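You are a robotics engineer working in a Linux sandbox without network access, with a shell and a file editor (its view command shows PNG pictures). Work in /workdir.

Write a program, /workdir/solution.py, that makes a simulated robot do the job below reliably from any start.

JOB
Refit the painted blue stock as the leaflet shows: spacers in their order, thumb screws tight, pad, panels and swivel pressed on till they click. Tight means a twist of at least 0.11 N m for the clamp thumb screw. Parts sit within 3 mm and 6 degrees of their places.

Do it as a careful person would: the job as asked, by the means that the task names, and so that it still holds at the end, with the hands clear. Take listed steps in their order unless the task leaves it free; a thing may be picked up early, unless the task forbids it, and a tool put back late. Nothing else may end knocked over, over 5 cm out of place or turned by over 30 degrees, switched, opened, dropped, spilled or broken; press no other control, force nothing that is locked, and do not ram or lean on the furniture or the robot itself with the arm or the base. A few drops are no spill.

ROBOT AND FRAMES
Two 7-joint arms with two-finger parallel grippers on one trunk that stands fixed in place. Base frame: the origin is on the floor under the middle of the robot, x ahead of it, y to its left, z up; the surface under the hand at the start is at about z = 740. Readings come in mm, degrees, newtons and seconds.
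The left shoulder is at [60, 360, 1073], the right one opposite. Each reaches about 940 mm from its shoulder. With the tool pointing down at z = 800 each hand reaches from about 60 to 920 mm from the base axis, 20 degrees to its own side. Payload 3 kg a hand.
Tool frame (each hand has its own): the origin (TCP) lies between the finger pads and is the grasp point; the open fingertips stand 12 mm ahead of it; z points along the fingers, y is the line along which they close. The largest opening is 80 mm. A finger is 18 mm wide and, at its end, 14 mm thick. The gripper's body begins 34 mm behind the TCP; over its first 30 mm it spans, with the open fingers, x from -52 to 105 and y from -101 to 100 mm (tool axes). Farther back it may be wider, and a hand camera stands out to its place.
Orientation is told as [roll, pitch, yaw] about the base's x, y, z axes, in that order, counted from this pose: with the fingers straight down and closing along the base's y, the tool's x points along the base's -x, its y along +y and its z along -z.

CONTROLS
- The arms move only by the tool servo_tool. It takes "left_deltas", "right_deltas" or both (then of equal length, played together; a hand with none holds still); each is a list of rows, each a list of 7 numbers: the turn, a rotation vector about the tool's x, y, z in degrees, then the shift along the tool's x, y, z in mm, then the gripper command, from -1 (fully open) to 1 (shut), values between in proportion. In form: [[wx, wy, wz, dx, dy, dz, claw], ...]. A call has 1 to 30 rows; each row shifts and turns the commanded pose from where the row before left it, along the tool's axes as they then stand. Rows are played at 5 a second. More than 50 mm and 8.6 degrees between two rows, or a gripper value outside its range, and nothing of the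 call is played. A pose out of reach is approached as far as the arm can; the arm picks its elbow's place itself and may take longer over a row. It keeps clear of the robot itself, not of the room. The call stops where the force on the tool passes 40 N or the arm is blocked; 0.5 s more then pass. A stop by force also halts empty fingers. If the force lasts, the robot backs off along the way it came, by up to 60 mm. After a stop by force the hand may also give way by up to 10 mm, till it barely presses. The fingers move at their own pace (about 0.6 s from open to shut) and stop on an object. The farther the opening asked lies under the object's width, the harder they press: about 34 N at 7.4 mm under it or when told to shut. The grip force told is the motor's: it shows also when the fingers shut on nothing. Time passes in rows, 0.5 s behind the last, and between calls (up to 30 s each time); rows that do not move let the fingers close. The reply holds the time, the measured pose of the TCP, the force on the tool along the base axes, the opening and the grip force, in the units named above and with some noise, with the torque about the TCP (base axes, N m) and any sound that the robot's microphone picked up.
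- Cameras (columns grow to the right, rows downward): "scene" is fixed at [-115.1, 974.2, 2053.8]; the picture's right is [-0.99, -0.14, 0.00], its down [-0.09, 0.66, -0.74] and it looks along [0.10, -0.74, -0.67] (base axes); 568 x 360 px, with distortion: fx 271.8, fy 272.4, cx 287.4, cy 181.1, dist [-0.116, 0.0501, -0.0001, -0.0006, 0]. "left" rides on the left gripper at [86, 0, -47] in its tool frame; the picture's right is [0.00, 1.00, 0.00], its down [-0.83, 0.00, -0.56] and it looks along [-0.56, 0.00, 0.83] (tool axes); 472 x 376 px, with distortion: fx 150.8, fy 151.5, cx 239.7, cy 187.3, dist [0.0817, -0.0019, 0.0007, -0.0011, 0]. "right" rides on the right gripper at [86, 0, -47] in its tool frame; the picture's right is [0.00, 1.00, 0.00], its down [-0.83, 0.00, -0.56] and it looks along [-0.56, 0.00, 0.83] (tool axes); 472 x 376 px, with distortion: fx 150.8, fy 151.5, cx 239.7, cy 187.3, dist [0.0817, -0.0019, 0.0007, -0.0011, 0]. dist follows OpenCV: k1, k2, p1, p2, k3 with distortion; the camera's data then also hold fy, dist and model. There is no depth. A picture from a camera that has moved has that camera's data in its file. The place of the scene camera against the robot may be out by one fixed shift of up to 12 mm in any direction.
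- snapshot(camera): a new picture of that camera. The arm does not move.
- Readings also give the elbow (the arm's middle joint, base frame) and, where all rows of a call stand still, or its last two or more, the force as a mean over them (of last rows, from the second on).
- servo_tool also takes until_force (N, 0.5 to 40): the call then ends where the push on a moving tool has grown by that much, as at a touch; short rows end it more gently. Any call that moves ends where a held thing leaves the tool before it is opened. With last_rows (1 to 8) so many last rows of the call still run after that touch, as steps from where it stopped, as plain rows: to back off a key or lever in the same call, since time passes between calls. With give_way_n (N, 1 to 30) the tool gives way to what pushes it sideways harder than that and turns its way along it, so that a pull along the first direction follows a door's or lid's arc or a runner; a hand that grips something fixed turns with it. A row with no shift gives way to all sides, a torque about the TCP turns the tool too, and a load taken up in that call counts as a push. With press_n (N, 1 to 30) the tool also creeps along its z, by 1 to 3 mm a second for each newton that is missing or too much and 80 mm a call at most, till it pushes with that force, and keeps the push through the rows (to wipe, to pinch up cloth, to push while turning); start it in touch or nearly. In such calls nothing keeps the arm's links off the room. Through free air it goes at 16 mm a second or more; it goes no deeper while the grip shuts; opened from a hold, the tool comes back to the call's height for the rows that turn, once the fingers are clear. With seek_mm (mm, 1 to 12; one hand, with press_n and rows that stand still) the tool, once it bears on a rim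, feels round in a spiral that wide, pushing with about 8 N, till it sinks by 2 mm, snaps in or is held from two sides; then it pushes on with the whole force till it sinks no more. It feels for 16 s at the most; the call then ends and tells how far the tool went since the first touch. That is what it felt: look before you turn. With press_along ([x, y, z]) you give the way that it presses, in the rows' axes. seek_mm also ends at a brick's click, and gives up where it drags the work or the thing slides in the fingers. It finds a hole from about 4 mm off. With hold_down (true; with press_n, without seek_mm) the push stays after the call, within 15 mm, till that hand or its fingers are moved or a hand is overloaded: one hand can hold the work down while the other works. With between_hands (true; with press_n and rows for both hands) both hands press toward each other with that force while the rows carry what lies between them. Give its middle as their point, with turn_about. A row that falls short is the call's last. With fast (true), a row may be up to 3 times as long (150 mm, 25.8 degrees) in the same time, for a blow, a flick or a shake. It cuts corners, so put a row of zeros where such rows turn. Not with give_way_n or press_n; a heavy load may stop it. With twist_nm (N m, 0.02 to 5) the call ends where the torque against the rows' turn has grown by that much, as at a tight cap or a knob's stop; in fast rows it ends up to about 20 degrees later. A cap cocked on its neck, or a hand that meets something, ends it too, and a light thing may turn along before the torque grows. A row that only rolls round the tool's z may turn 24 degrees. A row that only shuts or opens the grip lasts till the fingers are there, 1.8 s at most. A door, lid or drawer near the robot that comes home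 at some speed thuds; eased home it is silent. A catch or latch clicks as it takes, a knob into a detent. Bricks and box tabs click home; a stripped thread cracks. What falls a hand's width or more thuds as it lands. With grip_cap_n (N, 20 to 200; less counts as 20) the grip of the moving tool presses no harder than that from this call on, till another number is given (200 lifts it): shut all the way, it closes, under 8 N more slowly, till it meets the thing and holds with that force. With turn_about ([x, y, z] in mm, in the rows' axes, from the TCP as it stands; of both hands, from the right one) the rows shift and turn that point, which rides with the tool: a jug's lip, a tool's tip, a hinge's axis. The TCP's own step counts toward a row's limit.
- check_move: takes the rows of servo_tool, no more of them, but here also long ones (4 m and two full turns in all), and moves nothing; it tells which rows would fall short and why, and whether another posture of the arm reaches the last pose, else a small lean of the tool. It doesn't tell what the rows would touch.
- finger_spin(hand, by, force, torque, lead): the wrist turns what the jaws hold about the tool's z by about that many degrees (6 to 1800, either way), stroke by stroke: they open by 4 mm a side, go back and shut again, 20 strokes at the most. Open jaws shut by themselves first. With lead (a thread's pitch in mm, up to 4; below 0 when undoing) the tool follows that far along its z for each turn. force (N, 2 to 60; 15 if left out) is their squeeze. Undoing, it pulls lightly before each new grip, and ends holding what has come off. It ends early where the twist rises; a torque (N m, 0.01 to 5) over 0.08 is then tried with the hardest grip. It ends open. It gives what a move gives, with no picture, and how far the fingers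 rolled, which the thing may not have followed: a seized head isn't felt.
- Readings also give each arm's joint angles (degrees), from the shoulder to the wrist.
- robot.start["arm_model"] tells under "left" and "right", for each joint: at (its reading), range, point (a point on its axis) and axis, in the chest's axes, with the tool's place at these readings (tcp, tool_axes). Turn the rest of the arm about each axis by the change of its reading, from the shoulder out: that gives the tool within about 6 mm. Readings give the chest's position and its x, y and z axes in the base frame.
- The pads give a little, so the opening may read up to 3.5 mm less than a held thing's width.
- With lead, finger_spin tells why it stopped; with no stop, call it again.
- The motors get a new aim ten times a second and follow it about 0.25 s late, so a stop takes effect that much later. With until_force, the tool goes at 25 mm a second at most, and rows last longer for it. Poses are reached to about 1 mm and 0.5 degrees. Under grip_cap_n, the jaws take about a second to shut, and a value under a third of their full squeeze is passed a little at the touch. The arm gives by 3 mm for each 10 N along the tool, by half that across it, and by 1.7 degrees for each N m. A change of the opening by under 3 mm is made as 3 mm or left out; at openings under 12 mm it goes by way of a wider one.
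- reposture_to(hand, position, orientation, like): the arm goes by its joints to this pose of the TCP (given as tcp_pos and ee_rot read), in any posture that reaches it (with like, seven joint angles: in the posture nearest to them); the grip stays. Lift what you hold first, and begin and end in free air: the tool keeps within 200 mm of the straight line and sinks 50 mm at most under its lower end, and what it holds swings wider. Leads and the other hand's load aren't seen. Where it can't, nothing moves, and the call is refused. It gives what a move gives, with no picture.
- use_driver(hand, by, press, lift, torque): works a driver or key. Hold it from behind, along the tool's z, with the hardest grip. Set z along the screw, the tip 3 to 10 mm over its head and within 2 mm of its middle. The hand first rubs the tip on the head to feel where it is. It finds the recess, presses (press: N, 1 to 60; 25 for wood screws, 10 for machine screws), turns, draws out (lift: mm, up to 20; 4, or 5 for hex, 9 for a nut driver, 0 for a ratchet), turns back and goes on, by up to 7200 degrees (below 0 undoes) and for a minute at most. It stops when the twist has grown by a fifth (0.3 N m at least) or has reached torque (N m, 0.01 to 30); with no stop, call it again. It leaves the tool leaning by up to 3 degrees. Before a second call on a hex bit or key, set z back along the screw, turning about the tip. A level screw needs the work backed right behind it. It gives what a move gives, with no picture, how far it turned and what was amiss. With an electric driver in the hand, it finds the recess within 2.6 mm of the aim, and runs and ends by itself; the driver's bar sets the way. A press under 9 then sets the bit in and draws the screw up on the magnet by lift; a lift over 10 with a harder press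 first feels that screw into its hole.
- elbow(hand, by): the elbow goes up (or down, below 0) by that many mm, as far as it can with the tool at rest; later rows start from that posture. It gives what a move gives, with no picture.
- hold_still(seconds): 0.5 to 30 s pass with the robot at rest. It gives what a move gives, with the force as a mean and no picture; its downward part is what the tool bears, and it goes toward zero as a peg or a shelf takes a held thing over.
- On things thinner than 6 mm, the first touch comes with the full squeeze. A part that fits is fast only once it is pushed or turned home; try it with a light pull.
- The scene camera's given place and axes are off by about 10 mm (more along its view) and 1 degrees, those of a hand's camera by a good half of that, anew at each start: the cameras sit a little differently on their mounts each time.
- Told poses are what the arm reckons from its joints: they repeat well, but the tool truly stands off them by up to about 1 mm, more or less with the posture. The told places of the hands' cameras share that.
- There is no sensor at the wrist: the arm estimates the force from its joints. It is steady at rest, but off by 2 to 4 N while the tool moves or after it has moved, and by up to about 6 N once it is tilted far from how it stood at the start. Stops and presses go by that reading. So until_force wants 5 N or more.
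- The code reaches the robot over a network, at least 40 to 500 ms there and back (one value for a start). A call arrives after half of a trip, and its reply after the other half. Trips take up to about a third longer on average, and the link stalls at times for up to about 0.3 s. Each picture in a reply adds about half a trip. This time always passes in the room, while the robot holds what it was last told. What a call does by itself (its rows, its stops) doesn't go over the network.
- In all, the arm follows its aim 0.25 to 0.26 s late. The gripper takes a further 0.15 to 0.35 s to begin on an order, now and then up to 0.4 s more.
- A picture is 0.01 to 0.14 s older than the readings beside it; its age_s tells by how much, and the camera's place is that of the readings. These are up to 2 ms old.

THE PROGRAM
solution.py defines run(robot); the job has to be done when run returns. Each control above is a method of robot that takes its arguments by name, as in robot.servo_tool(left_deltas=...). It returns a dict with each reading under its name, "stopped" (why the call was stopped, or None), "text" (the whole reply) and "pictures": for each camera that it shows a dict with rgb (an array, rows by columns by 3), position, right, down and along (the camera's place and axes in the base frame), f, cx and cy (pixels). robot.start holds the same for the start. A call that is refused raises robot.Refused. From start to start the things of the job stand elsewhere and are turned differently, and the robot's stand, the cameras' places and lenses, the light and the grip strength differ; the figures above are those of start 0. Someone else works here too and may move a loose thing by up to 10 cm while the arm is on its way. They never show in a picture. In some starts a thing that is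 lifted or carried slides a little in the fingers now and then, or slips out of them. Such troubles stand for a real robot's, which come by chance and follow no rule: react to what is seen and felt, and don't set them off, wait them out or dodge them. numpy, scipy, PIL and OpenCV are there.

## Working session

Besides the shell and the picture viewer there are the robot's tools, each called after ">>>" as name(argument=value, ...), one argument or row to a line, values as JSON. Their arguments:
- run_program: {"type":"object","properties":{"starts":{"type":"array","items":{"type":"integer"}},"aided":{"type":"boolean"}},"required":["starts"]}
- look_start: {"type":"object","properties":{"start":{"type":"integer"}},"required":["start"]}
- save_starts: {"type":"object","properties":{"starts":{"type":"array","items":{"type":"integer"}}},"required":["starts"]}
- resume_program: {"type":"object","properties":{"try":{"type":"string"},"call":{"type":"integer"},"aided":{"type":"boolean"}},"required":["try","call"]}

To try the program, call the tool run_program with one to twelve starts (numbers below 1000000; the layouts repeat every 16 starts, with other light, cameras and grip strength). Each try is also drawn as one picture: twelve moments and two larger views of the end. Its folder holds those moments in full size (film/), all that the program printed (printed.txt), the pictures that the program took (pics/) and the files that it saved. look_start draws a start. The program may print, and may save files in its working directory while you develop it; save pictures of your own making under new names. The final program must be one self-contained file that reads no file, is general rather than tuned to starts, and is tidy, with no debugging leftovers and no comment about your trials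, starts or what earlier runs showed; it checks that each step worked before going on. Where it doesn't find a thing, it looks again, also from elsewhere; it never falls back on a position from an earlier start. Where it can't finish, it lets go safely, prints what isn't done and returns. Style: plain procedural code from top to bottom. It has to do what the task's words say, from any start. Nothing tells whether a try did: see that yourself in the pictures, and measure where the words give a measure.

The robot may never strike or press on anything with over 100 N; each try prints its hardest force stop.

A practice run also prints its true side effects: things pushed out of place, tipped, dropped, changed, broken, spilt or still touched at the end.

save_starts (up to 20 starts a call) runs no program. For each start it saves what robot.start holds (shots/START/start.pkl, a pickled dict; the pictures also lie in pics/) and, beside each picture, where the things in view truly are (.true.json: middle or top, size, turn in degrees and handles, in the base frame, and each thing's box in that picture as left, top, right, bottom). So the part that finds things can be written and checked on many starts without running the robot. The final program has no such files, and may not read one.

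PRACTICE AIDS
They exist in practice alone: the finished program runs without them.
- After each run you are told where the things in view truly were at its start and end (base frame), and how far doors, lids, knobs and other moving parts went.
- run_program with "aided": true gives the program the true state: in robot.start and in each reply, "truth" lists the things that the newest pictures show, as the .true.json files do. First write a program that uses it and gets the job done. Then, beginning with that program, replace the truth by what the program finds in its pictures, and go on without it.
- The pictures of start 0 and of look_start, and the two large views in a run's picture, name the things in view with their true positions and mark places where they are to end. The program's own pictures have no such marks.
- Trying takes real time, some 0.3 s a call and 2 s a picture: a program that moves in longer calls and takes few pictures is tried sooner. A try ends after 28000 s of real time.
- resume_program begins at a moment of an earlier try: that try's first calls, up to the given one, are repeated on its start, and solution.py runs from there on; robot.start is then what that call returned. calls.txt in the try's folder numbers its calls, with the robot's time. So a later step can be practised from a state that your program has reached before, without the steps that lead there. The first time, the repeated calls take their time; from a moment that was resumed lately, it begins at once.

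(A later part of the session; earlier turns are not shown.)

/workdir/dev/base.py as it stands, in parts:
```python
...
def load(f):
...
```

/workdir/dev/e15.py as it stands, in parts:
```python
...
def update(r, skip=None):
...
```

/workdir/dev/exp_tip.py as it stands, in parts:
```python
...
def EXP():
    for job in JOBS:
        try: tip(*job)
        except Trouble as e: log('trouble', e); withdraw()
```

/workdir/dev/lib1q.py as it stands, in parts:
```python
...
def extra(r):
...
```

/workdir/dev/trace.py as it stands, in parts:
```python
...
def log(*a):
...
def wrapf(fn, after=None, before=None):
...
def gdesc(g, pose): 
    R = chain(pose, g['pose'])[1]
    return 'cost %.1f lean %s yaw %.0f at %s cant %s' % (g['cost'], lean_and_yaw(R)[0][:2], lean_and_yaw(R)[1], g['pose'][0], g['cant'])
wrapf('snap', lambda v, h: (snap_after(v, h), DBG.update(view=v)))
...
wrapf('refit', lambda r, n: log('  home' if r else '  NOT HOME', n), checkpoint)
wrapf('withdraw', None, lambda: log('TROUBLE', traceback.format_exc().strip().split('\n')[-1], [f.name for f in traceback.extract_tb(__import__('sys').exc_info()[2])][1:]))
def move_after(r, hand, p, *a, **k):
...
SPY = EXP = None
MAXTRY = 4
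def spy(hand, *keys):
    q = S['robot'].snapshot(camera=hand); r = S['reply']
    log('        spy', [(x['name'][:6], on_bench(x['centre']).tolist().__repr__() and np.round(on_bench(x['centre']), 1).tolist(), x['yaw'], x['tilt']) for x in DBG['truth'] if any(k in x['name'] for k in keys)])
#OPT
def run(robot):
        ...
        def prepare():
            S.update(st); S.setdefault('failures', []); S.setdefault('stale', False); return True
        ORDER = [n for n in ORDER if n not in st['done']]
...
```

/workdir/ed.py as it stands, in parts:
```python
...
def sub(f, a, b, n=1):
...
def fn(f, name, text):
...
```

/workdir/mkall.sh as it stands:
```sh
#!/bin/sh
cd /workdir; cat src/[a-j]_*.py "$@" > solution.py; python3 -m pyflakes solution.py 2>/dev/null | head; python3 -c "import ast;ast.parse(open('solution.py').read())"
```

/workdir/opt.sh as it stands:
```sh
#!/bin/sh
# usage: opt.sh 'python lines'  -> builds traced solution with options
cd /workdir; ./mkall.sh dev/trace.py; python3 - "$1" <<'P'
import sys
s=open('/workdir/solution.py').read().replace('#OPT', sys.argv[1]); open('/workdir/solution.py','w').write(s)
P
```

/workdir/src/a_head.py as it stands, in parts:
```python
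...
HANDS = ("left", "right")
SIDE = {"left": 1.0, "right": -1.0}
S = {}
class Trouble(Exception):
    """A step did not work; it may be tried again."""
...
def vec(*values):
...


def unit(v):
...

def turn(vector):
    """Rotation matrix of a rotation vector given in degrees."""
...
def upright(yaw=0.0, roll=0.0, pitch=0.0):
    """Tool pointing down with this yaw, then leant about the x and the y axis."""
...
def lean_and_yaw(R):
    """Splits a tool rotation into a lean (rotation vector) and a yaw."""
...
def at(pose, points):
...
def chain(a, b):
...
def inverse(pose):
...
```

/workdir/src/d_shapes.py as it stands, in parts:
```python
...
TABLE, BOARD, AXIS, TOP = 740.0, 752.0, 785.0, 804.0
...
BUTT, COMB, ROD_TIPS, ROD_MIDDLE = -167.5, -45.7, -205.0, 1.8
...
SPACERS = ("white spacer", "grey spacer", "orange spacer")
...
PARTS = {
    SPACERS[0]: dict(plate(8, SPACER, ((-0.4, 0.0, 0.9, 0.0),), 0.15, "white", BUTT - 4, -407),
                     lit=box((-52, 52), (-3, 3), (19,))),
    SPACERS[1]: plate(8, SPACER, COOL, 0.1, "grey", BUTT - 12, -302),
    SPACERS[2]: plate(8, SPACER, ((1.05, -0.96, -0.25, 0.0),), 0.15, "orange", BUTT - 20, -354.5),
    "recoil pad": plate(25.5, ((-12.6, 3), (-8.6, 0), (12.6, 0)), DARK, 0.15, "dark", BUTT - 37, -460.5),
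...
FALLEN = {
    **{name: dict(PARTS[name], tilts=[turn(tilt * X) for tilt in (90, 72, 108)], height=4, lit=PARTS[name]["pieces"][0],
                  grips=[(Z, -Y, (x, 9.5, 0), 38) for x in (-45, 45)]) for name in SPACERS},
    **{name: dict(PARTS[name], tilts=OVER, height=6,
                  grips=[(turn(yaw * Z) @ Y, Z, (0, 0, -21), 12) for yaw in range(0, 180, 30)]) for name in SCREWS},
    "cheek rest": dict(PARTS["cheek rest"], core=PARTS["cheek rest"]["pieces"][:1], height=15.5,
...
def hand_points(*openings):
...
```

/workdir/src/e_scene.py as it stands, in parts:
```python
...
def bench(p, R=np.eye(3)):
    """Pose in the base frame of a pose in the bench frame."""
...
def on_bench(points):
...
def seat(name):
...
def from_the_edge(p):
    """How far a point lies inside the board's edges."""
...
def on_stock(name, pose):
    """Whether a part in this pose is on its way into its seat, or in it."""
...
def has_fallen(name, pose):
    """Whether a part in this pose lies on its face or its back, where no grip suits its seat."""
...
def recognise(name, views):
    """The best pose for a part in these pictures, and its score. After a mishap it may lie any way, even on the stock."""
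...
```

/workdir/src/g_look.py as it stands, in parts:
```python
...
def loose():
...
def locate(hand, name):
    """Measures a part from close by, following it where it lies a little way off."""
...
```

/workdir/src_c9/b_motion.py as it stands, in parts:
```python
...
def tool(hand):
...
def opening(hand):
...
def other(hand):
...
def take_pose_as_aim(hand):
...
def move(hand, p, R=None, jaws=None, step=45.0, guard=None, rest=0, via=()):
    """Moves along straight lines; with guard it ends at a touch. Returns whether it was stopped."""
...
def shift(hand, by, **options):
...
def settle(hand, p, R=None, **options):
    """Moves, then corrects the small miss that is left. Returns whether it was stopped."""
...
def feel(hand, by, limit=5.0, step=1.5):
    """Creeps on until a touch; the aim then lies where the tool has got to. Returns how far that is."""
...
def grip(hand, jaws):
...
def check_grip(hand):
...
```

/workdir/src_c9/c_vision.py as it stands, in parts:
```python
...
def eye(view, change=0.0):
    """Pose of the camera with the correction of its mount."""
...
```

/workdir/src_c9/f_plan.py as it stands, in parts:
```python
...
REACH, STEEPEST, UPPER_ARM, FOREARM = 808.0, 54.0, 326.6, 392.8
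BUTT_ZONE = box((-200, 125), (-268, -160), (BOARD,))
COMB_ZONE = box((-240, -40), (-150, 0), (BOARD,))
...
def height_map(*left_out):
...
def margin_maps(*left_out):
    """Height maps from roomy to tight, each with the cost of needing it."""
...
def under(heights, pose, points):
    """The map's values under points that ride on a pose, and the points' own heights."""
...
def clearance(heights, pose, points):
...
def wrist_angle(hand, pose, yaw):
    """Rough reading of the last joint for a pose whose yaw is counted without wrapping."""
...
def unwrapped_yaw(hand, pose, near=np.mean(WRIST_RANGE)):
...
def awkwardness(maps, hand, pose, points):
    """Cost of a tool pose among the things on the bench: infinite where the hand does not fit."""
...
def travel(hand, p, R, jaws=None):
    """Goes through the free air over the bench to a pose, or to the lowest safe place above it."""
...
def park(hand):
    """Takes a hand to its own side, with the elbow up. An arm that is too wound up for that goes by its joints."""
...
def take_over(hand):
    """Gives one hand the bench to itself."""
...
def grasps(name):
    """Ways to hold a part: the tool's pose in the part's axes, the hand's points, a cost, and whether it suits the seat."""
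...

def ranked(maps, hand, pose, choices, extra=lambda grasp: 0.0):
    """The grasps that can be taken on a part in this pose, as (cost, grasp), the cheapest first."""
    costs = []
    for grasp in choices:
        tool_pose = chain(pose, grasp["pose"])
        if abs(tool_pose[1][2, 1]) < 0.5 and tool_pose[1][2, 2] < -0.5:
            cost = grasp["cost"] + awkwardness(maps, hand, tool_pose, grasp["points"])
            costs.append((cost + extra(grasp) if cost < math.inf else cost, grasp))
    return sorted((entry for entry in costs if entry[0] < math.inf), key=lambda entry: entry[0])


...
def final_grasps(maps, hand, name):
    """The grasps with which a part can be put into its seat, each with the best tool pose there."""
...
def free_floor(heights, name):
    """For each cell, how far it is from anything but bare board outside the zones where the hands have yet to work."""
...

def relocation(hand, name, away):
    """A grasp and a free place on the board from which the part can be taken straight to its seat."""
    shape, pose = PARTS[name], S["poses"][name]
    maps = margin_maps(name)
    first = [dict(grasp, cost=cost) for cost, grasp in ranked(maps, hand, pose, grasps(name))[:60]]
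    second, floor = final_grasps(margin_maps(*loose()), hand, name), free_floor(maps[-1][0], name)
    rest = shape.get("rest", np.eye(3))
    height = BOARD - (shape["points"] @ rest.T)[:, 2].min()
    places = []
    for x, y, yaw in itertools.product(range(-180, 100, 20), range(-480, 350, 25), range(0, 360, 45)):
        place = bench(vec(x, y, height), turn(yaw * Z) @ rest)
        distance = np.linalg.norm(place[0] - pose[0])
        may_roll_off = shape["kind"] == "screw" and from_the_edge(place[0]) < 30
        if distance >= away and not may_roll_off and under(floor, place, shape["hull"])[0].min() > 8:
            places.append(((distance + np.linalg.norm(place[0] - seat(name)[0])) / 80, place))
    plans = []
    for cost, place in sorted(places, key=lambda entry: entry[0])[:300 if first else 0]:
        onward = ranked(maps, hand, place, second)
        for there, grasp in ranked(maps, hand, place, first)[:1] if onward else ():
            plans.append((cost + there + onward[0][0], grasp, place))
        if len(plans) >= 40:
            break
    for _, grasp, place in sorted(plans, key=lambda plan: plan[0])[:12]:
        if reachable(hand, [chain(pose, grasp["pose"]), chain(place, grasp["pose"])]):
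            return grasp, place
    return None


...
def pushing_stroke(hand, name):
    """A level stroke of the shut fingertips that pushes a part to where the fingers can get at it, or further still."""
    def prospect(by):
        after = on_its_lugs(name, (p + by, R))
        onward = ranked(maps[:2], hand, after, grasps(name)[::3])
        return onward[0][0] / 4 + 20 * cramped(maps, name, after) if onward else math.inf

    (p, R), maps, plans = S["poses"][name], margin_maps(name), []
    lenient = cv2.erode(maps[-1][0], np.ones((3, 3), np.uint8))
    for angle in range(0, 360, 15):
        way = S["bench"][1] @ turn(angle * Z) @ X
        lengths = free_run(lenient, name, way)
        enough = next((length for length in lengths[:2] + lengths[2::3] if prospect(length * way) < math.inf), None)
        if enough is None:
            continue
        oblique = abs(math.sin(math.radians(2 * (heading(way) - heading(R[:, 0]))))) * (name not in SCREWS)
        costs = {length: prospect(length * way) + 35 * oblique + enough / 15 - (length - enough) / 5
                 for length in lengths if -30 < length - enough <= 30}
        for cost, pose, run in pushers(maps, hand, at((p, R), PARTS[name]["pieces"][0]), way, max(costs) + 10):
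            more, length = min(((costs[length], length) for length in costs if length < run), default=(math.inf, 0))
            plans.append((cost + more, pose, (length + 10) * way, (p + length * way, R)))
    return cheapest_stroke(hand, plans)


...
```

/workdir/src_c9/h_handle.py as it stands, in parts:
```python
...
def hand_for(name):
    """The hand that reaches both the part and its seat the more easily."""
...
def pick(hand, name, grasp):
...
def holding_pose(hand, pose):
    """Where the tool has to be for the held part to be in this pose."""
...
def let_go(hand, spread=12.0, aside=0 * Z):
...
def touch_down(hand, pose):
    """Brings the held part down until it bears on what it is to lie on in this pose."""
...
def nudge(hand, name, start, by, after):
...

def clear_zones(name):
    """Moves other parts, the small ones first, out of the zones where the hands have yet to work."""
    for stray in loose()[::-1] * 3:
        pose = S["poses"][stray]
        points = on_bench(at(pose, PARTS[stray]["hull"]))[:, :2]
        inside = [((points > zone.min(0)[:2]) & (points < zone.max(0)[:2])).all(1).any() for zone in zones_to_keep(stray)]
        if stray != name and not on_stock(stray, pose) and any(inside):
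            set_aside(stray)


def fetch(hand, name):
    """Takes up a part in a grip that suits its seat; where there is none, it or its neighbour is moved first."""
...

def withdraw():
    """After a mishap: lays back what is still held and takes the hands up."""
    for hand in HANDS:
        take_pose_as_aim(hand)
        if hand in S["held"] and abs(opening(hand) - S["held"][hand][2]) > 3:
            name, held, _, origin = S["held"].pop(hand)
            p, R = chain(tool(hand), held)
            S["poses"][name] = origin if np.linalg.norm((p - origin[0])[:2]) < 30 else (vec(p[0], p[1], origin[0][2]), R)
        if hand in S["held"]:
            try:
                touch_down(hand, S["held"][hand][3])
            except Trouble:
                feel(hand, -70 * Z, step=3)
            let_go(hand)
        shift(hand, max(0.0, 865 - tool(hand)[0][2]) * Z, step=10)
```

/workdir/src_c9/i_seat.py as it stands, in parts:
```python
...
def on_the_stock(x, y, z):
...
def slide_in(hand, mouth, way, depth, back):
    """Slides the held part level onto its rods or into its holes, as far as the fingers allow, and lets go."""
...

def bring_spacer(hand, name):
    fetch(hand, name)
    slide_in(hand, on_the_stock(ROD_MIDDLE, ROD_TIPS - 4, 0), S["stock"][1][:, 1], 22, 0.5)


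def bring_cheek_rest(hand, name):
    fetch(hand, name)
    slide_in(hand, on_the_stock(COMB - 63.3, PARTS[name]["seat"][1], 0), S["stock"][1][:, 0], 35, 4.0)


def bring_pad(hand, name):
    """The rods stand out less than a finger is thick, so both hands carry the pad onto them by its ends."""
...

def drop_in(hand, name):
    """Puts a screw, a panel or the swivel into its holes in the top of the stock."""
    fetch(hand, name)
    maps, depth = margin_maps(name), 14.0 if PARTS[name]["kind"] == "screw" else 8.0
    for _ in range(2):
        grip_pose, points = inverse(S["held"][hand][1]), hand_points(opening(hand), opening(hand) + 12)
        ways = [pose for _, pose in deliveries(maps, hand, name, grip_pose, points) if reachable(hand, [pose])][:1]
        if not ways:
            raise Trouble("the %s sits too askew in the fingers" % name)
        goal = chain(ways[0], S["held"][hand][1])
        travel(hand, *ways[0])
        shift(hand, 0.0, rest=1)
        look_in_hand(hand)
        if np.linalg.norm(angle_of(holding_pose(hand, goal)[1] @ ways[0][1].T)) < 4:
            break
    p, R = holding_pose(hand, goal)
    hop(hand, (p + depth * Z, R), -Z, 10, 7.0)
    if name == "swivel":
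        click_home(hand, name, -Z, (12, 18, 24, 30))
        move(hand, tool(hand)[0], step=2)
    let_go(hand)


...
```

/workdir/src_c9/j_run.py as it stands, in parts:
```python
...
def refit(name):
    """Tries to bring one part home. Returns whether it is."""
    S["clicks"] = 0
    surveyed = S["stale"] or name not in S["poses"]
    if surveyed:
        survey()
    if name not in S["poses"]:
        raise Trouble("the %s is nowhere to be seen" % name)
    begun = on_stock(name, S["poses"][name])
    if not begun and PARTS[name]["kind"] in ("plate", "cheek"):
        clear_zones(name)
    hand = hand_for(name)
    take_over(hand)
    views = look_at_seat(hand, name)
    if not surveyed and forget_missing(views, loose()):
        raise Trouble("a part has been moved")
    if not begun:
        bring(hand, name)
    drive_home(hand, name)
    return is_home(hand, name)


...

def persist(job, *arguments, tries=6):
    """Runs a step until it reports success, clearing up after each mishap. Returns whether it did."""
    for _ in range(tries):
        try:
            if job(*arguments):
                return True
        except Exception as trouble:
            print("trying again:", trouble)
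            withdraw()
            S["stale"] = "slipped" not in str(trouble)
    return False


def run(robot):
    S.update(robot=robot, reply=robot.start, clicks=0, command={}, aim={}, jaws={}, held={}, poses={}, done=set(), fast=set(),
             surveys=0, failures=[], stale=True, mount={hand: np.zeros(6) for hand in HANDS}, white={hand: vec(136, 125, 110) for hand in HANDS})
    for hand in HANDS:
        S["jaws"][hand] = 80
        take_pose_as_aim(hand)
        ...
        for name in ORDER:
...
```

```bash
cd /workdir && cat /tmp/r1.txt; python3 - <<'E'
from ed import *
fn('f', 'relocation', '''
def parkings(hand, name, choices, away):
    """Pairs of one of these grasps and a free place on the board from which the part can be taken straight to its seat."""
    shape, pose, maps = PARTS[name], S["poses"][name], margin_maps(name)
    second, floor = final_grasps(margin_maps(*loose()), hand, name), free_floor(maps[-1][0], name)
    rest = shape.get("rest", np.eye(3))
    height = BOARD - (shape["points"] @ rest.T)[:, 2].min()
    places = []
    for x, y, yaw in itertools.product(range(-180, 100, 20), range(-480, 350, 25), range(0, 360, 45)):
        place = bench(vec(x, y, height), turn(yaw * Z) @ rest)
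        distance = np.linalg.norm(place[0] - pose[0])
        may_roll_off = shape["kind"] == "screw" and from_the_edge(place[0]) < 30
        if distance >= away and not may_roll_off and under(floor, place, shape["hull"])[0].min() > 8:
            places.append(((distance + np.linalg.norm(place[0] - seat(name)[0])) / 80, place))
    plans = []
    for cost, place in sorted(places, key=lambda entry: entry[0])[:300 if choices else 0]:
        onward = ranked(maps, hand, place, second)
        for there, grasp in ranked(maps, hand, place, choices)[:1] if onward else ():
            plans.append((cost + there + onward[0][0], grasp, place))
        if len(plans) >= 40:
            break
    return [plan[1:] for plan in sorted(plans, key=lambda plan: plan[0])[:12]]


def relocation(hand, name, away):
    """A grasp that can be taken on a part, and a free place to carry it to; None if there is none."""
    pose = S["poses"][name]
    choices = [dict(grasp, cost=cost) for cost, grasp in ranked(margin_maps(name), hand, pose, grasps(name))[:60]]
    for grasp, place in parkings(hand, name, choices, away):
        if reachable(hand, [chain(pose, grasp["pose"]), chain(place, grasp["pose"])]):
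            return grasp, place
    return None


def swept(grasp):
    """Points of a hand on its way to a grasp, in the part's axes, and the room that each of them needs."""
    points = np.vstack([grasp["points"] - back * Z for back in (0, 10, 25)])
    return at(grasp["pose"], points), np.tile(np.where(grasp["points"][:, 2] > -30, 1.8, 7.0), 3)


def meeting(poses):
    """For the two tools' poses in a part's axes: the part's pose in the air that suits both arms best, with its cost."""
    left, right = (poses[hand][1][:, 2] for hand in HANDS)
    spread = math.degrees(math.acos(np.clip(left @ right, -1, 1)))
    best = (math.inf, None)
    for swing in (0, 30, -30) if 80 < spread < 151 else ():
        across, up = unit(right - left), -unit(left + right)
        place = MEETING, turn(swing * Z) @ np.array([np.cross(across, up), across, up])
        tools = {hand: chain(place, poses[hand]) for hand in HANDS}
        wrists = [abs(wrist_angle(hand, pose, unwrapped_yaw(hand, pose)) + 15) for hand, pose in tools.items()]
        cost = spread / 15 + abs(swing) / 15 + sum(wrists) / 40
        if max(wrists) < 110 and cost < best[0]:
            best = cost, place
    return best


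def offers(giver, name, wanted):
    """Those wanted grasps that the other hand can take while the giver holds up a fallen part, with what that needs."""
    pairs = []
    for cost, given in ranked(margin_maps(name), giver, S["poses"][name], rescue_grasps(name))[:20]:
        points, room = swept(given)
        tree = cKDTree(points)
        for grasp in wanted:
            more, place = meeting({giver: given["pose"], other(giver): grasp["pose"]})
            if place:
                pairs.append((tree, room, dict(grasp, cost=cost + more + grasp["cost"], given=given, meeting=place)))
    found = []
    for tree, room, grasp in sorted(pairs, key=lambda pair: pair[2]["cost"]):
        points, needed = swept(grasp)
        gaps, nearest = tree.query(points, distance_upper_bound=15)
        if len(found) < 60 and (gaps > needed + room[nearest % len(room)]).all():
            found.append(grasp)
    return found


def rescue(giver, name):
    """An offer that both arms can do, and where the other hand then puts the part; None if there is none."""
    taker, pose = other(giver), S["poses"][name]
    if name == "swivel":
        choices = offers(giver, name, final_grasps(margin_maps(name), taker, name))
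        plans = [(grasp, chain(grasp["delivery"], inverse(grasp["pose"]))) for grasp in choices[:12]]
    else:
        plans = parkings(taker, name, offers(giver, name, sorted(grasps(name), key=lambda grasp: grasp["cost"])[:400]), 0.0)
    for grasp, place in plans:
        if (reachable(giver, [chain(where, grasp["given"]["pose"]) for where in (pose, grasp["meeting"])])
                and reachable(taker, [chain(where, grasp["pose"]) for where in (grasp["meeting"], place)])):
            return grasp, place
    return None
''')
sub('f', '''def ranked(maps, hand, pose, choices, extra=lambda grasp: 0.0):''', '''def rescue_grasps(name):
    """Ways to take up a part that has fallen over."""
    found = []
    for (across, down, centre, width), side, spare in itertools.product(FALLEN[name]["grips"], (1, -1), (14, 8)):
        y, points = side * across, hand_points(width + spare, width)
        for angle, back in itertools.product(range(-45, 46, 15), (0, 2, 4)):
            z = turn(-angle * y) @ down
            pose = (centre - back * z, np.c_[np.cross(y, z), y, z])
            if at(inverse(pose), PARTS[name]["points"])[:, 2].min() > -31:
                found.append(dict(pose=pose, width=width, jaws=width + spare, points=points,
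                                  cost=abs(angle) / 10 + back + 1.5 * (14 - spare)))
    return found


def ranked(maps, hand, pose, choices):''')
sub('f', '''            cost = grasp["cost"] + awkwardness(maps, hand, tool_pose, grasp["points"])
            costs.append((cost + extra(grasp) if cost < math.inf else cost, grasp))
''', '''            costs.append((grasp["cost"] + awkwardness(maps, hand, tool_pose, grasp["points"]), grasp))
''')
sub('f', '''BUTT_ZONE = box''', '''MEETING = vec(500, 0, 960)
BUTT_ZONE = box''')
sub('f', '''        onward = ranked(maps[:2], hand, after, grasps(name)[::3])
''', '''        onward = ranked(maps[:2], hand, after, choices)
''')
sub('f', '''    lenient = cv2.erode''', '''    choices = rescue_grasps(name) if has_fallen(name, (p, R)) else grasps(name)[::3]
    lenient = cv2.erode''')
E
grep -n "extra=" src/*.py; cat > dev/resc1.py <<'E'
exec(open('/workdir/dev/base.py').read())
reachable=lambda h,p: True
def show(hand,name):
    t=time.time(); pose=S['poses'][name]
    r=ranked(margin_maps(name), hand, pose, rescue_grasps(name))
    o=offers(hand,name,final_grasps(margin_maps(name), other(hand), name) if name=='swivel' else sorted(grasps(name), key=lambda grasp: grasp["cost"])[:400])
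    t1=time.time()-t; t=time.time(); plan=rescue(hand,name)
    print(name,hand,on_bench(pose[0]),'giver grasps',len(r),'offers',len(o),'of',len(grasps(name)),'%.0f %.0f s'%(t1,time.time()-t))
    if plan:
        g,place=plan
        for h,gg in ((hand,g['given']),(other(hand),g)):
            P=chain(g['meeting'],gg['pose']); print('    ',h,gg['pose'][0],gg['width'],'z',gg['pose'][1][:,2],'lean',lean_and_yaw(P[1]),'wrist %.0f'%wrist_angle(h,P,unwrapped_yaw(h,P)))
        print('     cost %.1f'%g['cost'],'place',on_bench(place[0]))
    else: print('    stroke', pushing_stroke(hand,name))
if __name__=='__main__':
  for f in ['064_start47/fallen_white','064_start47/fallen_swivel','064_start47/fallen_carbon','060_start41/fit098']:
    d=load('/workdir/runs/%s.pkl'%f); name=d['name']; views=d['views']; S['upset']={name}
    S['poses'][name]=recognise(name,views)[0]
    for hand in HANDS: show(hand,name)
E
python3 dev/resc1.py; cat /tmp/r1.txt
```

```text
white spacer left [-130.45 -474.09  756.06] giver grasps 6 offers 60 of 596 4 6 s
     left [-47.    12.96   0.  ] 38 z [ 0.5  -0.87  0.  ] lean (array([-42.19,  24.36,   0.  ]), -43.064313429508296) wrist -24
     right [ 0.  0. 20.] 7.2 z [-0.26  0.   -0.97] lean (array([ 42.19, -24.36,   0.  ]), 120.85257373597182) wrist -90
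     cost 28.7 place [-120.   -430.    771.25]
white spacer right [-130.45 -474.09  756.06] giver grasps 46 offers 60 of 596 14 19 s
     right [-45.    9.5   0. ] 38 z [ 0. -1.  0.] lean (array([ 38.97, -22.5 ,   0.  ]), 127.50000000000001) wrist -101
     left [20.  0. 20.] 7.2 z [-0.38  0.   -0.92] lean (array([-38.97,  22.5 ,   0.  ]), -29.999999999999996) wrist -8
     cost 20.8 place [-140.   -355.    771.25]
swivel left [-105.07   65.18  761.07] giver grasps 0 offers 0 of 520 0 0 s
    stroke ((array([516.53, 137.02, 772.46]), array([[-0.97,  0.26,  0.  ],
       [ 0.26,  0.97,  0.  ],
       [ 0.  ,  0.  , -1.  ]])), array([ 5.16, 19.32,  0.  ]), (array([522.55, 167.19, 761.07]), array([[-0.41, -0.79, -0.46],
       [ 0.11, -0.55,  0.83],
       [-0.91,  0.29,  0.31]])))
swivel right [-105.07   65.18  761.07] giver grasps 0 offers 0 of 520 0 0 s
    stroke None
carbon panel left [  -3.72 -252.01  762.79] giver grasps 0 offers 0 of 3796 1 1 s
    stroke ((array([ 690.35, -155.7 ,  770.92]), array([[-0.03,  0.96,  0.27],
       [ 0.98, -0.03,  0.21],
       [ 0.2 ,  0.27, -0.94]])), array([-60.  ,  -0.05,   0.  ]), (array([ 571.6 , -159.62,  762.79]), array([[-0.02,  1.  , -0.  ],
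       [ 1.  ,  0.02, -0.02],
       [-0.02, -0.  , -1.  ]])))
carbon panel right [  -3.72 -252.01  762.79] giver grasps 0 offers 0 of 3796 0 1 s
    stroke ((array([ 695.73, -159.64,  766.  ]), array([[ 0., -1.,  0.],
       [-1., -0.,  0.],
       [ 0.,  0., -1.]])), array([-70.  ,  -0.06,   0.  ]), (array([ 561.6 , -159.63,  762.79]), array([[-0.02,  1.  , -0.  ],
       [ 1.  ,  0.02, -0.02],
       [-0.02, -0.  , -1.  ]])))
cheek rest left [-169.84  -77.95  767.97] giver grasps 120 offers 60 of 324 14 16 s
     left [ 48. -39.   0.] 7.5 z [-0.87  0.    0.5 ] lean (array([-60.,  -0.,   0.]), -90.0) wrist -73
     right [0.75 0.   4.  ] 30.6 z [ 0.  0. -1.] lean (array([60., -0.,  0.]), 0.0) wrist 21
     cost 13.5 place [-120.  -55.  771.]
cheek rest right [-169.84  -77.95  767.97] giver grasps 120 offers 60 of 324 15 15 s
     right [48. 39.  0.] 7.5 z [-0.87  0.    0.5 ] lean (array([60., -0.,  0.]), 90.0) wrist -73
     left [0.75 0.   4.  ] 30.6 z [ 0.  0. -1.] lean (array([-60.,  -0.,   0.]), 0.0) wrist 21
     cost 13.7 place [-120.  -80.  771.]
screwfir 14 [0.33 0.33 0.36 0.38 0.43]
restche 9 [0.45 0.56 0.6  0.7  0.78]
spacerwhi 12 [0.03 0.04 0.04 0.09 0.09]
spacergre 12 [0.07 0.07 0.08 0.08 0.09]
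spacerora 12 [0.07 0.08 0.11 0.11 0.18]
screwsec 16 [0.34 0.35 0.36 0.4  0.4 ]
panelrub 10 [0.35 0.37 0.37 0.37 0.75]
panelcar 10 [0.12 0.17 0.74 0.75 0.75]
swivelswi 10 [0.06 0.06 0.07 0.07 0.08]
```

```bash
cd /workdir && python3 - <<'E'
from ed import *
sub('h', '''def clear_zones(name):''', '''def pass_on(giver, grasp, place):
    """The other hand comes in from its side and grips the part that the giver holds up; the giver then leaves."""
    taker, name = other(giver), S["held"][giver][0]
    travel(giver, *holding_pose(giver, grasp["meeting"]))
    shift(giver, 0.0, rest=1)
    check_grip(giver)
    p, R = chain(chain(tool(giver), S["held"][giver][1]), grasp["pose"])
    travel(taker, p - 60 * R[:, 2] + 150 * SIDE[taker] * Y, R, grasp["jaws"])
    missed = move(taker, p - 60 * R[:, 2], step=15) or settle(taker, p, guard=9, step=5) or abs(grip(taker, 0) - grasp["width"]) > 3.5
    if missed:
        S["failures"].append(chain(S["held"][giver][3], grasp["given"]["pose"]))
    else:
        del S["held"][giver]
        S["held"][taker] = [name, inverse(grasp["pose"]), opening(taker), place]
    hand, jaws = (taker, grasp["jaws"]) if missed else (giver, grasp["given"]["jaws"])
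    grip(hand, jaws)
    shift(hand, -60 * tool(hand)[1][:, 2], step=8)
    shift(hand, 150 * SIDE[hand] * Y)
    park(hand)
    if missed:
        raise Trouble("the %s was not passed on" % name)


def clear_zones(name):''')
fn('h', 'withdraw', '''
def withdraw():
    """After a mishap: notes where a part has dropped, lays back what is still held and takes the hands up."""
    for hand in HANDS:
        take_pose_as_aim(hand)
    for hand in HANDS:
        if hand in S["held"] and abs(opening(hand) - S["held"][hand][2]) > 3:
            name, held, _, origin = S["held"].pop(hand)
            p, R = chain(tool(hand), held)
            drop = 0.0 if on_stock(name, (p, R)) else clearance(height_map(), (p, R), PARTS[name]["hull"])
            S["poses"][name] = origin if np.linalg.norm((p - origin[0])[:2]) < 10 else (p - max(drop, 0) * Z, R)
            S["upset"].add(name)
        if hand in S["held"]:
            try:
                park(other(hand))
                touch_down(hand, S["held"][hand][3])
            except Trouble:
                feel(hand, -70 * Z, step=3)
            let_go(hand)
        shift(hand, max(0.0, 865 - tool(hand)[0][2]) * Z, step=10)
''')
sub('i', '''def drop_in(hand, name):
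    """Puts a screw, a panel or the swivel into its holes in the top of the stock."""
    fetch(hand, name)
''', '''def drop_in(hand, name):
    """Puts the held screw, panel or swivel into its holes in the top of the stock."""
''')
sub('i', '''def bring_spacer(hand, name):
    fetch(hand, name)
    slide_in(hand, on_the_stock(ROD_MIDDLE, ROD_TIPS - 4, 0), S["stock"][1][:, 1], 22, 0.5)


def bring_cheek_rest(hand, name):
    fetch(hand, name)
    slide_in(hand, on_the_stock(COMB - 63.3, PARTS[name]["seat"][1], 0), S["stock"][1][:, 0], 35, 4.0)


''', '')
fn('j', 'bring', '''
def recover(name):
    """Looks how a part lies after a mishap. One that has fallen over goes by way of the other hand, which holds it upright."""
    for _ in range(6):
        hand = hand_for(name)
        take_over(hand)
        locate(hand, name)
        if not has_fallen(name, S["poses"][name]):
            return S["upset"].remove(name)
        plan = rescue(hand, name)
        if not plan:
            stroke = pushing_stroke(hand, name)
            if not stroke:
                break
            nudge(hand, name, *stroke)
            continue
        pick(hand, name, plan[0]["given"])
        pass_on(hand, *plan)
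        if name == "swivel":
            drop_in(other(hand), name)
        else:
            touch_down(other(hand), plan[1])
            let_go(other(hand))
    raise Trouble("the %s cannot be set upright" % name)


def bring(hand, name):
    if name == "recoil pad":
        return bring_pad(hand, name)
    fetch(hand, name)
    if name in SPACERS:
        slide_in(hand, on_the_stock(ROD_MIDDLE, ROD_TIPS - 4, 0), S["stock"][1][:, 1], 22, 0.5)
    elif name == "cheek rest":
        slide_in(hand, on_the_stock(COMB - 63.3, PARTS[name]["seat"][1], 0), S["stock"][1][:, 0], 35, 4.0)
    else:
        drop_in(hand, name)
''')
sub('j', '''    begun = on_stock(name, S["poses"][name])
''', '''    for part in loose():
        if part in S["upset"] and not (part == "cheek rest" and on_stock(part, S["poses"][part])):
            recover(part)
    begun = on_stock(name, S["poses"][name])
''')
sub('j', '''def persist(job, *arguments, tries=6):''', '''def persist(job, *names, tries=6):''')
sub('j', '''if job(*arguments):''', '''if job(*names):''')
sub('j', '''            withdraw()
''', '''            withdraw()
            S["upset"].update(names)
''')
sub('j', '''done=set(), fast=set(),
             surveys=0,''', '''done=set(), fast=set(),
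             upset=set(), surveys=0,''')
sub('/workdir/dev/trace.py', "S.setdefault('stale', False);", "S.setdefault('stale', False); S.setdefault('upset', set()); S['upset'] |= UPSET;")
sub('/workdir/dev/trace.py', "MAXTRY = 4\n", '''MAXTRY = 4
UPSET = set()
wrapf('recover', None, lambda n: log('  recover', n))
wrapf('pass_on', lambda r, *a: log('  passed', S['reply']['left_joint angles'], S['reply']['right_joint angles']), lambda h, g, p: log('  pass_on', h, 'taker at', g['pose'][0], 'z', g['pose'][1][:, 2], 'to', on_bench(p[0])))
''')
sub('/workdir/dev/trace.py', "g['pose'][0], g['cant'])", "g['pose'][0], g.get('cant'))")
E
tail -30 runs/064_start47/log.txt; tail -5 runs/064_start47/calls.txt; ls runs/060_start41/state*; grep -n "PART\|TROUBLE" runs/060_start41/log.txt
```

```text
 101    97    fit white spacer score 0.65 at [   9.4 -405.3  771.4] yaw 0.1 tilt 0.7 | err [-0.1  1.2  0.4] true yaw 0.0 tilt 90 pics [1]
 102    97   pick right white spacer cost 0.0 lean [ 0.7 -0. ] yaw 0 at [ 0.  0. 20.] cant 0
 107   104     shut on 7.4 miss [-0.2 -0.2 -0.5] F [ 1.2 -1.5 -0.9] J [-10.4, 32.7, 14.0, 120.2, -14.6, 28.6, 14.2]
 108   105    picked w 7.4
 117   117         spy [('white ', [-130.5, -474.3, 756.0], 0.0, 180)]
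 129   124 TIPPED white spacer
 143   137    fit rubber panel score 0.79 at [-141.7   69.3  760.1] yaw 70.4 tilt 1.0 | err [-0.7 -0.4  0.2] true yaw 160.0 tilt 0 pics [8]
 143   137 no plan rubber panel
 155   146    fit swivel score 0.42 at [-155.4  202.5  779.2] yaw 90.1 tilt 0.4 | err [ 0.5 -0.2  0.9] true yaw 0.0 tilt 0 pics [11]
 156   146   pick left swivel cost 4.0 lean [ 0.  -0.4] yaw 11 at [ 0.   0.  12.5] cant 0
 164   156     shut on 12.6 miss [ 0.5 -0.3  0.1] F [-0.2  0.6  0.4] J [-0.8, 15.6, 7.8, 152.1, -9.7, 12.2, 27.3]
 165   157    picked w 12.6
 173   168         spy [('push b', [-107.0, 69.7, 763.0], 35.0, 72)]
 185   175 TIPPED swivel
 197   182    fit second thumb screw score 0.32 at [-118.4  268.   766.1] yaw -8.9 tilt 88.6 | err [-0.6  0.2 -0.3] true yaw -15.0 tilt 90 pics [18]
 197   182    fit second thumb screw score 0.32 at [-118.4  268.   766. ] yaw 154.3 tilt 89.0 | err [-0.6  0.2 -0.2] true yaw -15.0 tilt 90 pics [18]
 197   182 no plan second thumb screw
 209   192    fit carbon panel score 0.61 at [120.5 282.8 753. ] yaw -52.2 tilt 20.9 | err [-0.5 -0.8 -1.5] true yaw 41.0 tilt 23 pics [21]
 210   192   pick left carbon panel cost 22.0 lean [26. -5.] yaw 35 at [  0.  -33.   16.7] cant 0
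 215   204     shut on 31.0 miss [ 0.2  0.3 -0. ] F [ 1.  -0.6  0.8] J [12.6, 46.0, -8.8, 98.2, -33.2, 38.8, 67.8]
 216   206    picked w 31.0
 230   231         spy [('carbon', [-3.3, -251.4, 760.0], 1.0, 180)]
 238   238 TIPPED carbon panel
234 235.4 s snapshot
235 235.5 s check_move
236 236.5 s servo_tool
237 237.5 s servo_tool
238 237.6 s snapshot
runs/060_start41/state0133.pkl
runs/060_start41/state0261.pkl
runs/060_start41/state0328.pkl
runs/060_start41/state0401.pkl
runs/060_start41/state0539.pkl
runs/060_start41/state0577.pkl
runs/060_start41/state0637.pkl
runs/060_start41/state0699.pkl
runs/060_start41/state0761.pkl
runs/060_start41/state0824.pkl
20: 101   138 TROUBLE <run_path>.Trouble: the second thumb screw is not where it was ['secure_screws', 'locate']
25: 133   174 PART white spacer real 100
54: 261   373 PART grey spacer real 213
68: 328   458 PART orange spacer real 261
82: 401   553 PART recoil pad real 319
108: 539   753 PART cheek rest real 454
115: 575   797 TROUBLE <run_path>.Trouble: the cheek rest has slipped ['f', 'refit', 'bring', 'bring_cheek_rest', 'slide_in', 'level', 'touch_down', 'travel', 'check_grip']
116: 577   799 PART cheek rest real 477
128: 635   866 TROUBLE <run_path>.Trouble: the cheek rest was not gripped well ['f', 'refit', 'bring', 'bring_cheek_rest', 'fetch', 'f', 'pick']
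129: 637   870 PART cheek rest real 518
137: 697   948 TROUBLE <run_path>.Trouble: the cheek rest was not gripped well ['f', 'refit', 'bring', 'bring_cheek_rest', 'fetch', 'f', 'pick']
138: 699   952 PART cheek rest real 554
146: 759  1025 TROUBLE <run_path>.Trouble: the cheek rest was not gripped well ['f', 'refit', 'bring', 'bring_cheek_rest', 'fetch', 'f', 'pick']
147: 761  1029 PART cheek rest real 586
155: 822  1105 TROUBLE <run_path>.Trouble: the cheek rest was not gripped well ['f', 'refit', 'bring', 'bring_cheek_rest', 'fetch', 'f', 'pick']
156: 824  1108 PART cheek rest real 617
164: 890  1194 TROUBLE <run_path>.Trouble: the cheek rest was not gripped well ['f', 'refit', 'bring', 'bring_cheek_rest', 'fetch', 'f', 'pick']
```

```bash
cd /workdir && ./opt.sh "RESUME=['060_start41/state0577']; UPSET={'cheek rest'}; ORDER=('cheek rest',)"
```

```text
(no output)
```

>>> resume_program(
  try="060_start41",
  call=577,
  aided=true,
)

```text
start 41: the program ran to its end; ended at 1865 s after 663 calls; force stops 0; side effects: none; picture: runs/065_start41/film.png
truly, at the start (base frame, mm): white butt spacer middle [685.0, -364.0, 771.0], turned 0.0 degrees; grey butt spacer middle [685.0, -259.0, 771.0], turned 0.0 degrees; orange butt spacer middle [685.0, -312.0, 771.0], turned 0.0 degrees; blue cheek rest middle [503.0, -279.0, 771.0], turned -100.0 degrees; black recoil pad middle [685.0, -418.0, 771.0], turned 0.0 degrees; clamp thumb screw middle [647.0, 413.0, 753.0], turned -7.0 degrees; clamp thumb screw middle [470.0, 35.0, 754.0], turned 132.0 degrees; carbon side panel middle [780.0, 280.0, 755.0], turned 31.0 degrees; rubber grip panel middle [482.0, 393.0, 757.0], turned -21.0 degrees; push button swivel middle [519.0, 245.0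, 784.0], turned 0.0 degrees; blue butt stock middle [676.0, 42.0, 785.0], turned -90.0 degrees; beige work board middle [630.0, -30.0, 764.0], turned -90.0 degrees
truly, at the end (base frame, mm): white butt spacer middle [678.0, -127.0, 784.0], turned 0.0 degrees; grey butt spacer middle [679.0, -135.0, 784.0], turned 0.0 degrees; orange butt spacer middle [679.0, -143.0, 784.0], turned 0.0 degrees; blue cheek rest middle [563.0, 25.0, 791.0], turned -30.0 degrees; black recoil pad middle [679.0, -160.0, 785.0], turned 0.0 degrees; clamp thumb screw middle [647.0, 413.0, 753.0], turned -7.0 degrees; clamp thumb screw middle [551.0, 96.0, 761.0], turned 93.0 degrees; carbon side panel middle [781.0, 280.0, 755.0], turned 32.0 degrees; rubber grip panel middle [482.0, 396.0, 756.0], turned -21.0 degrees; push button swivel middle [520.0, 246.0, 784.0], turned 0.0 degrees; blue butt stock middle [677.0, 45.0, 785.0], turned -90.0 degrees; beige work board middle [630.0, -29.0, 764.0], turned -90.0 degrees; brass rod guide middle [765.0, 495.0, 767.0], turned -90.0 degrees; patch tin middle [765.0, 590.0, 767.0], turned -90.0 degrees; stock leaflet middle [963.0, -43.0, 873.0], turned -95.0 degrees
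trying again: the cheek rest cannot be set upright
trying again: the fingers did not get down beside the cheek rest
trying again: the cheek rest has been moved
trying again: the fingers did not get down beside the cheek rest
```

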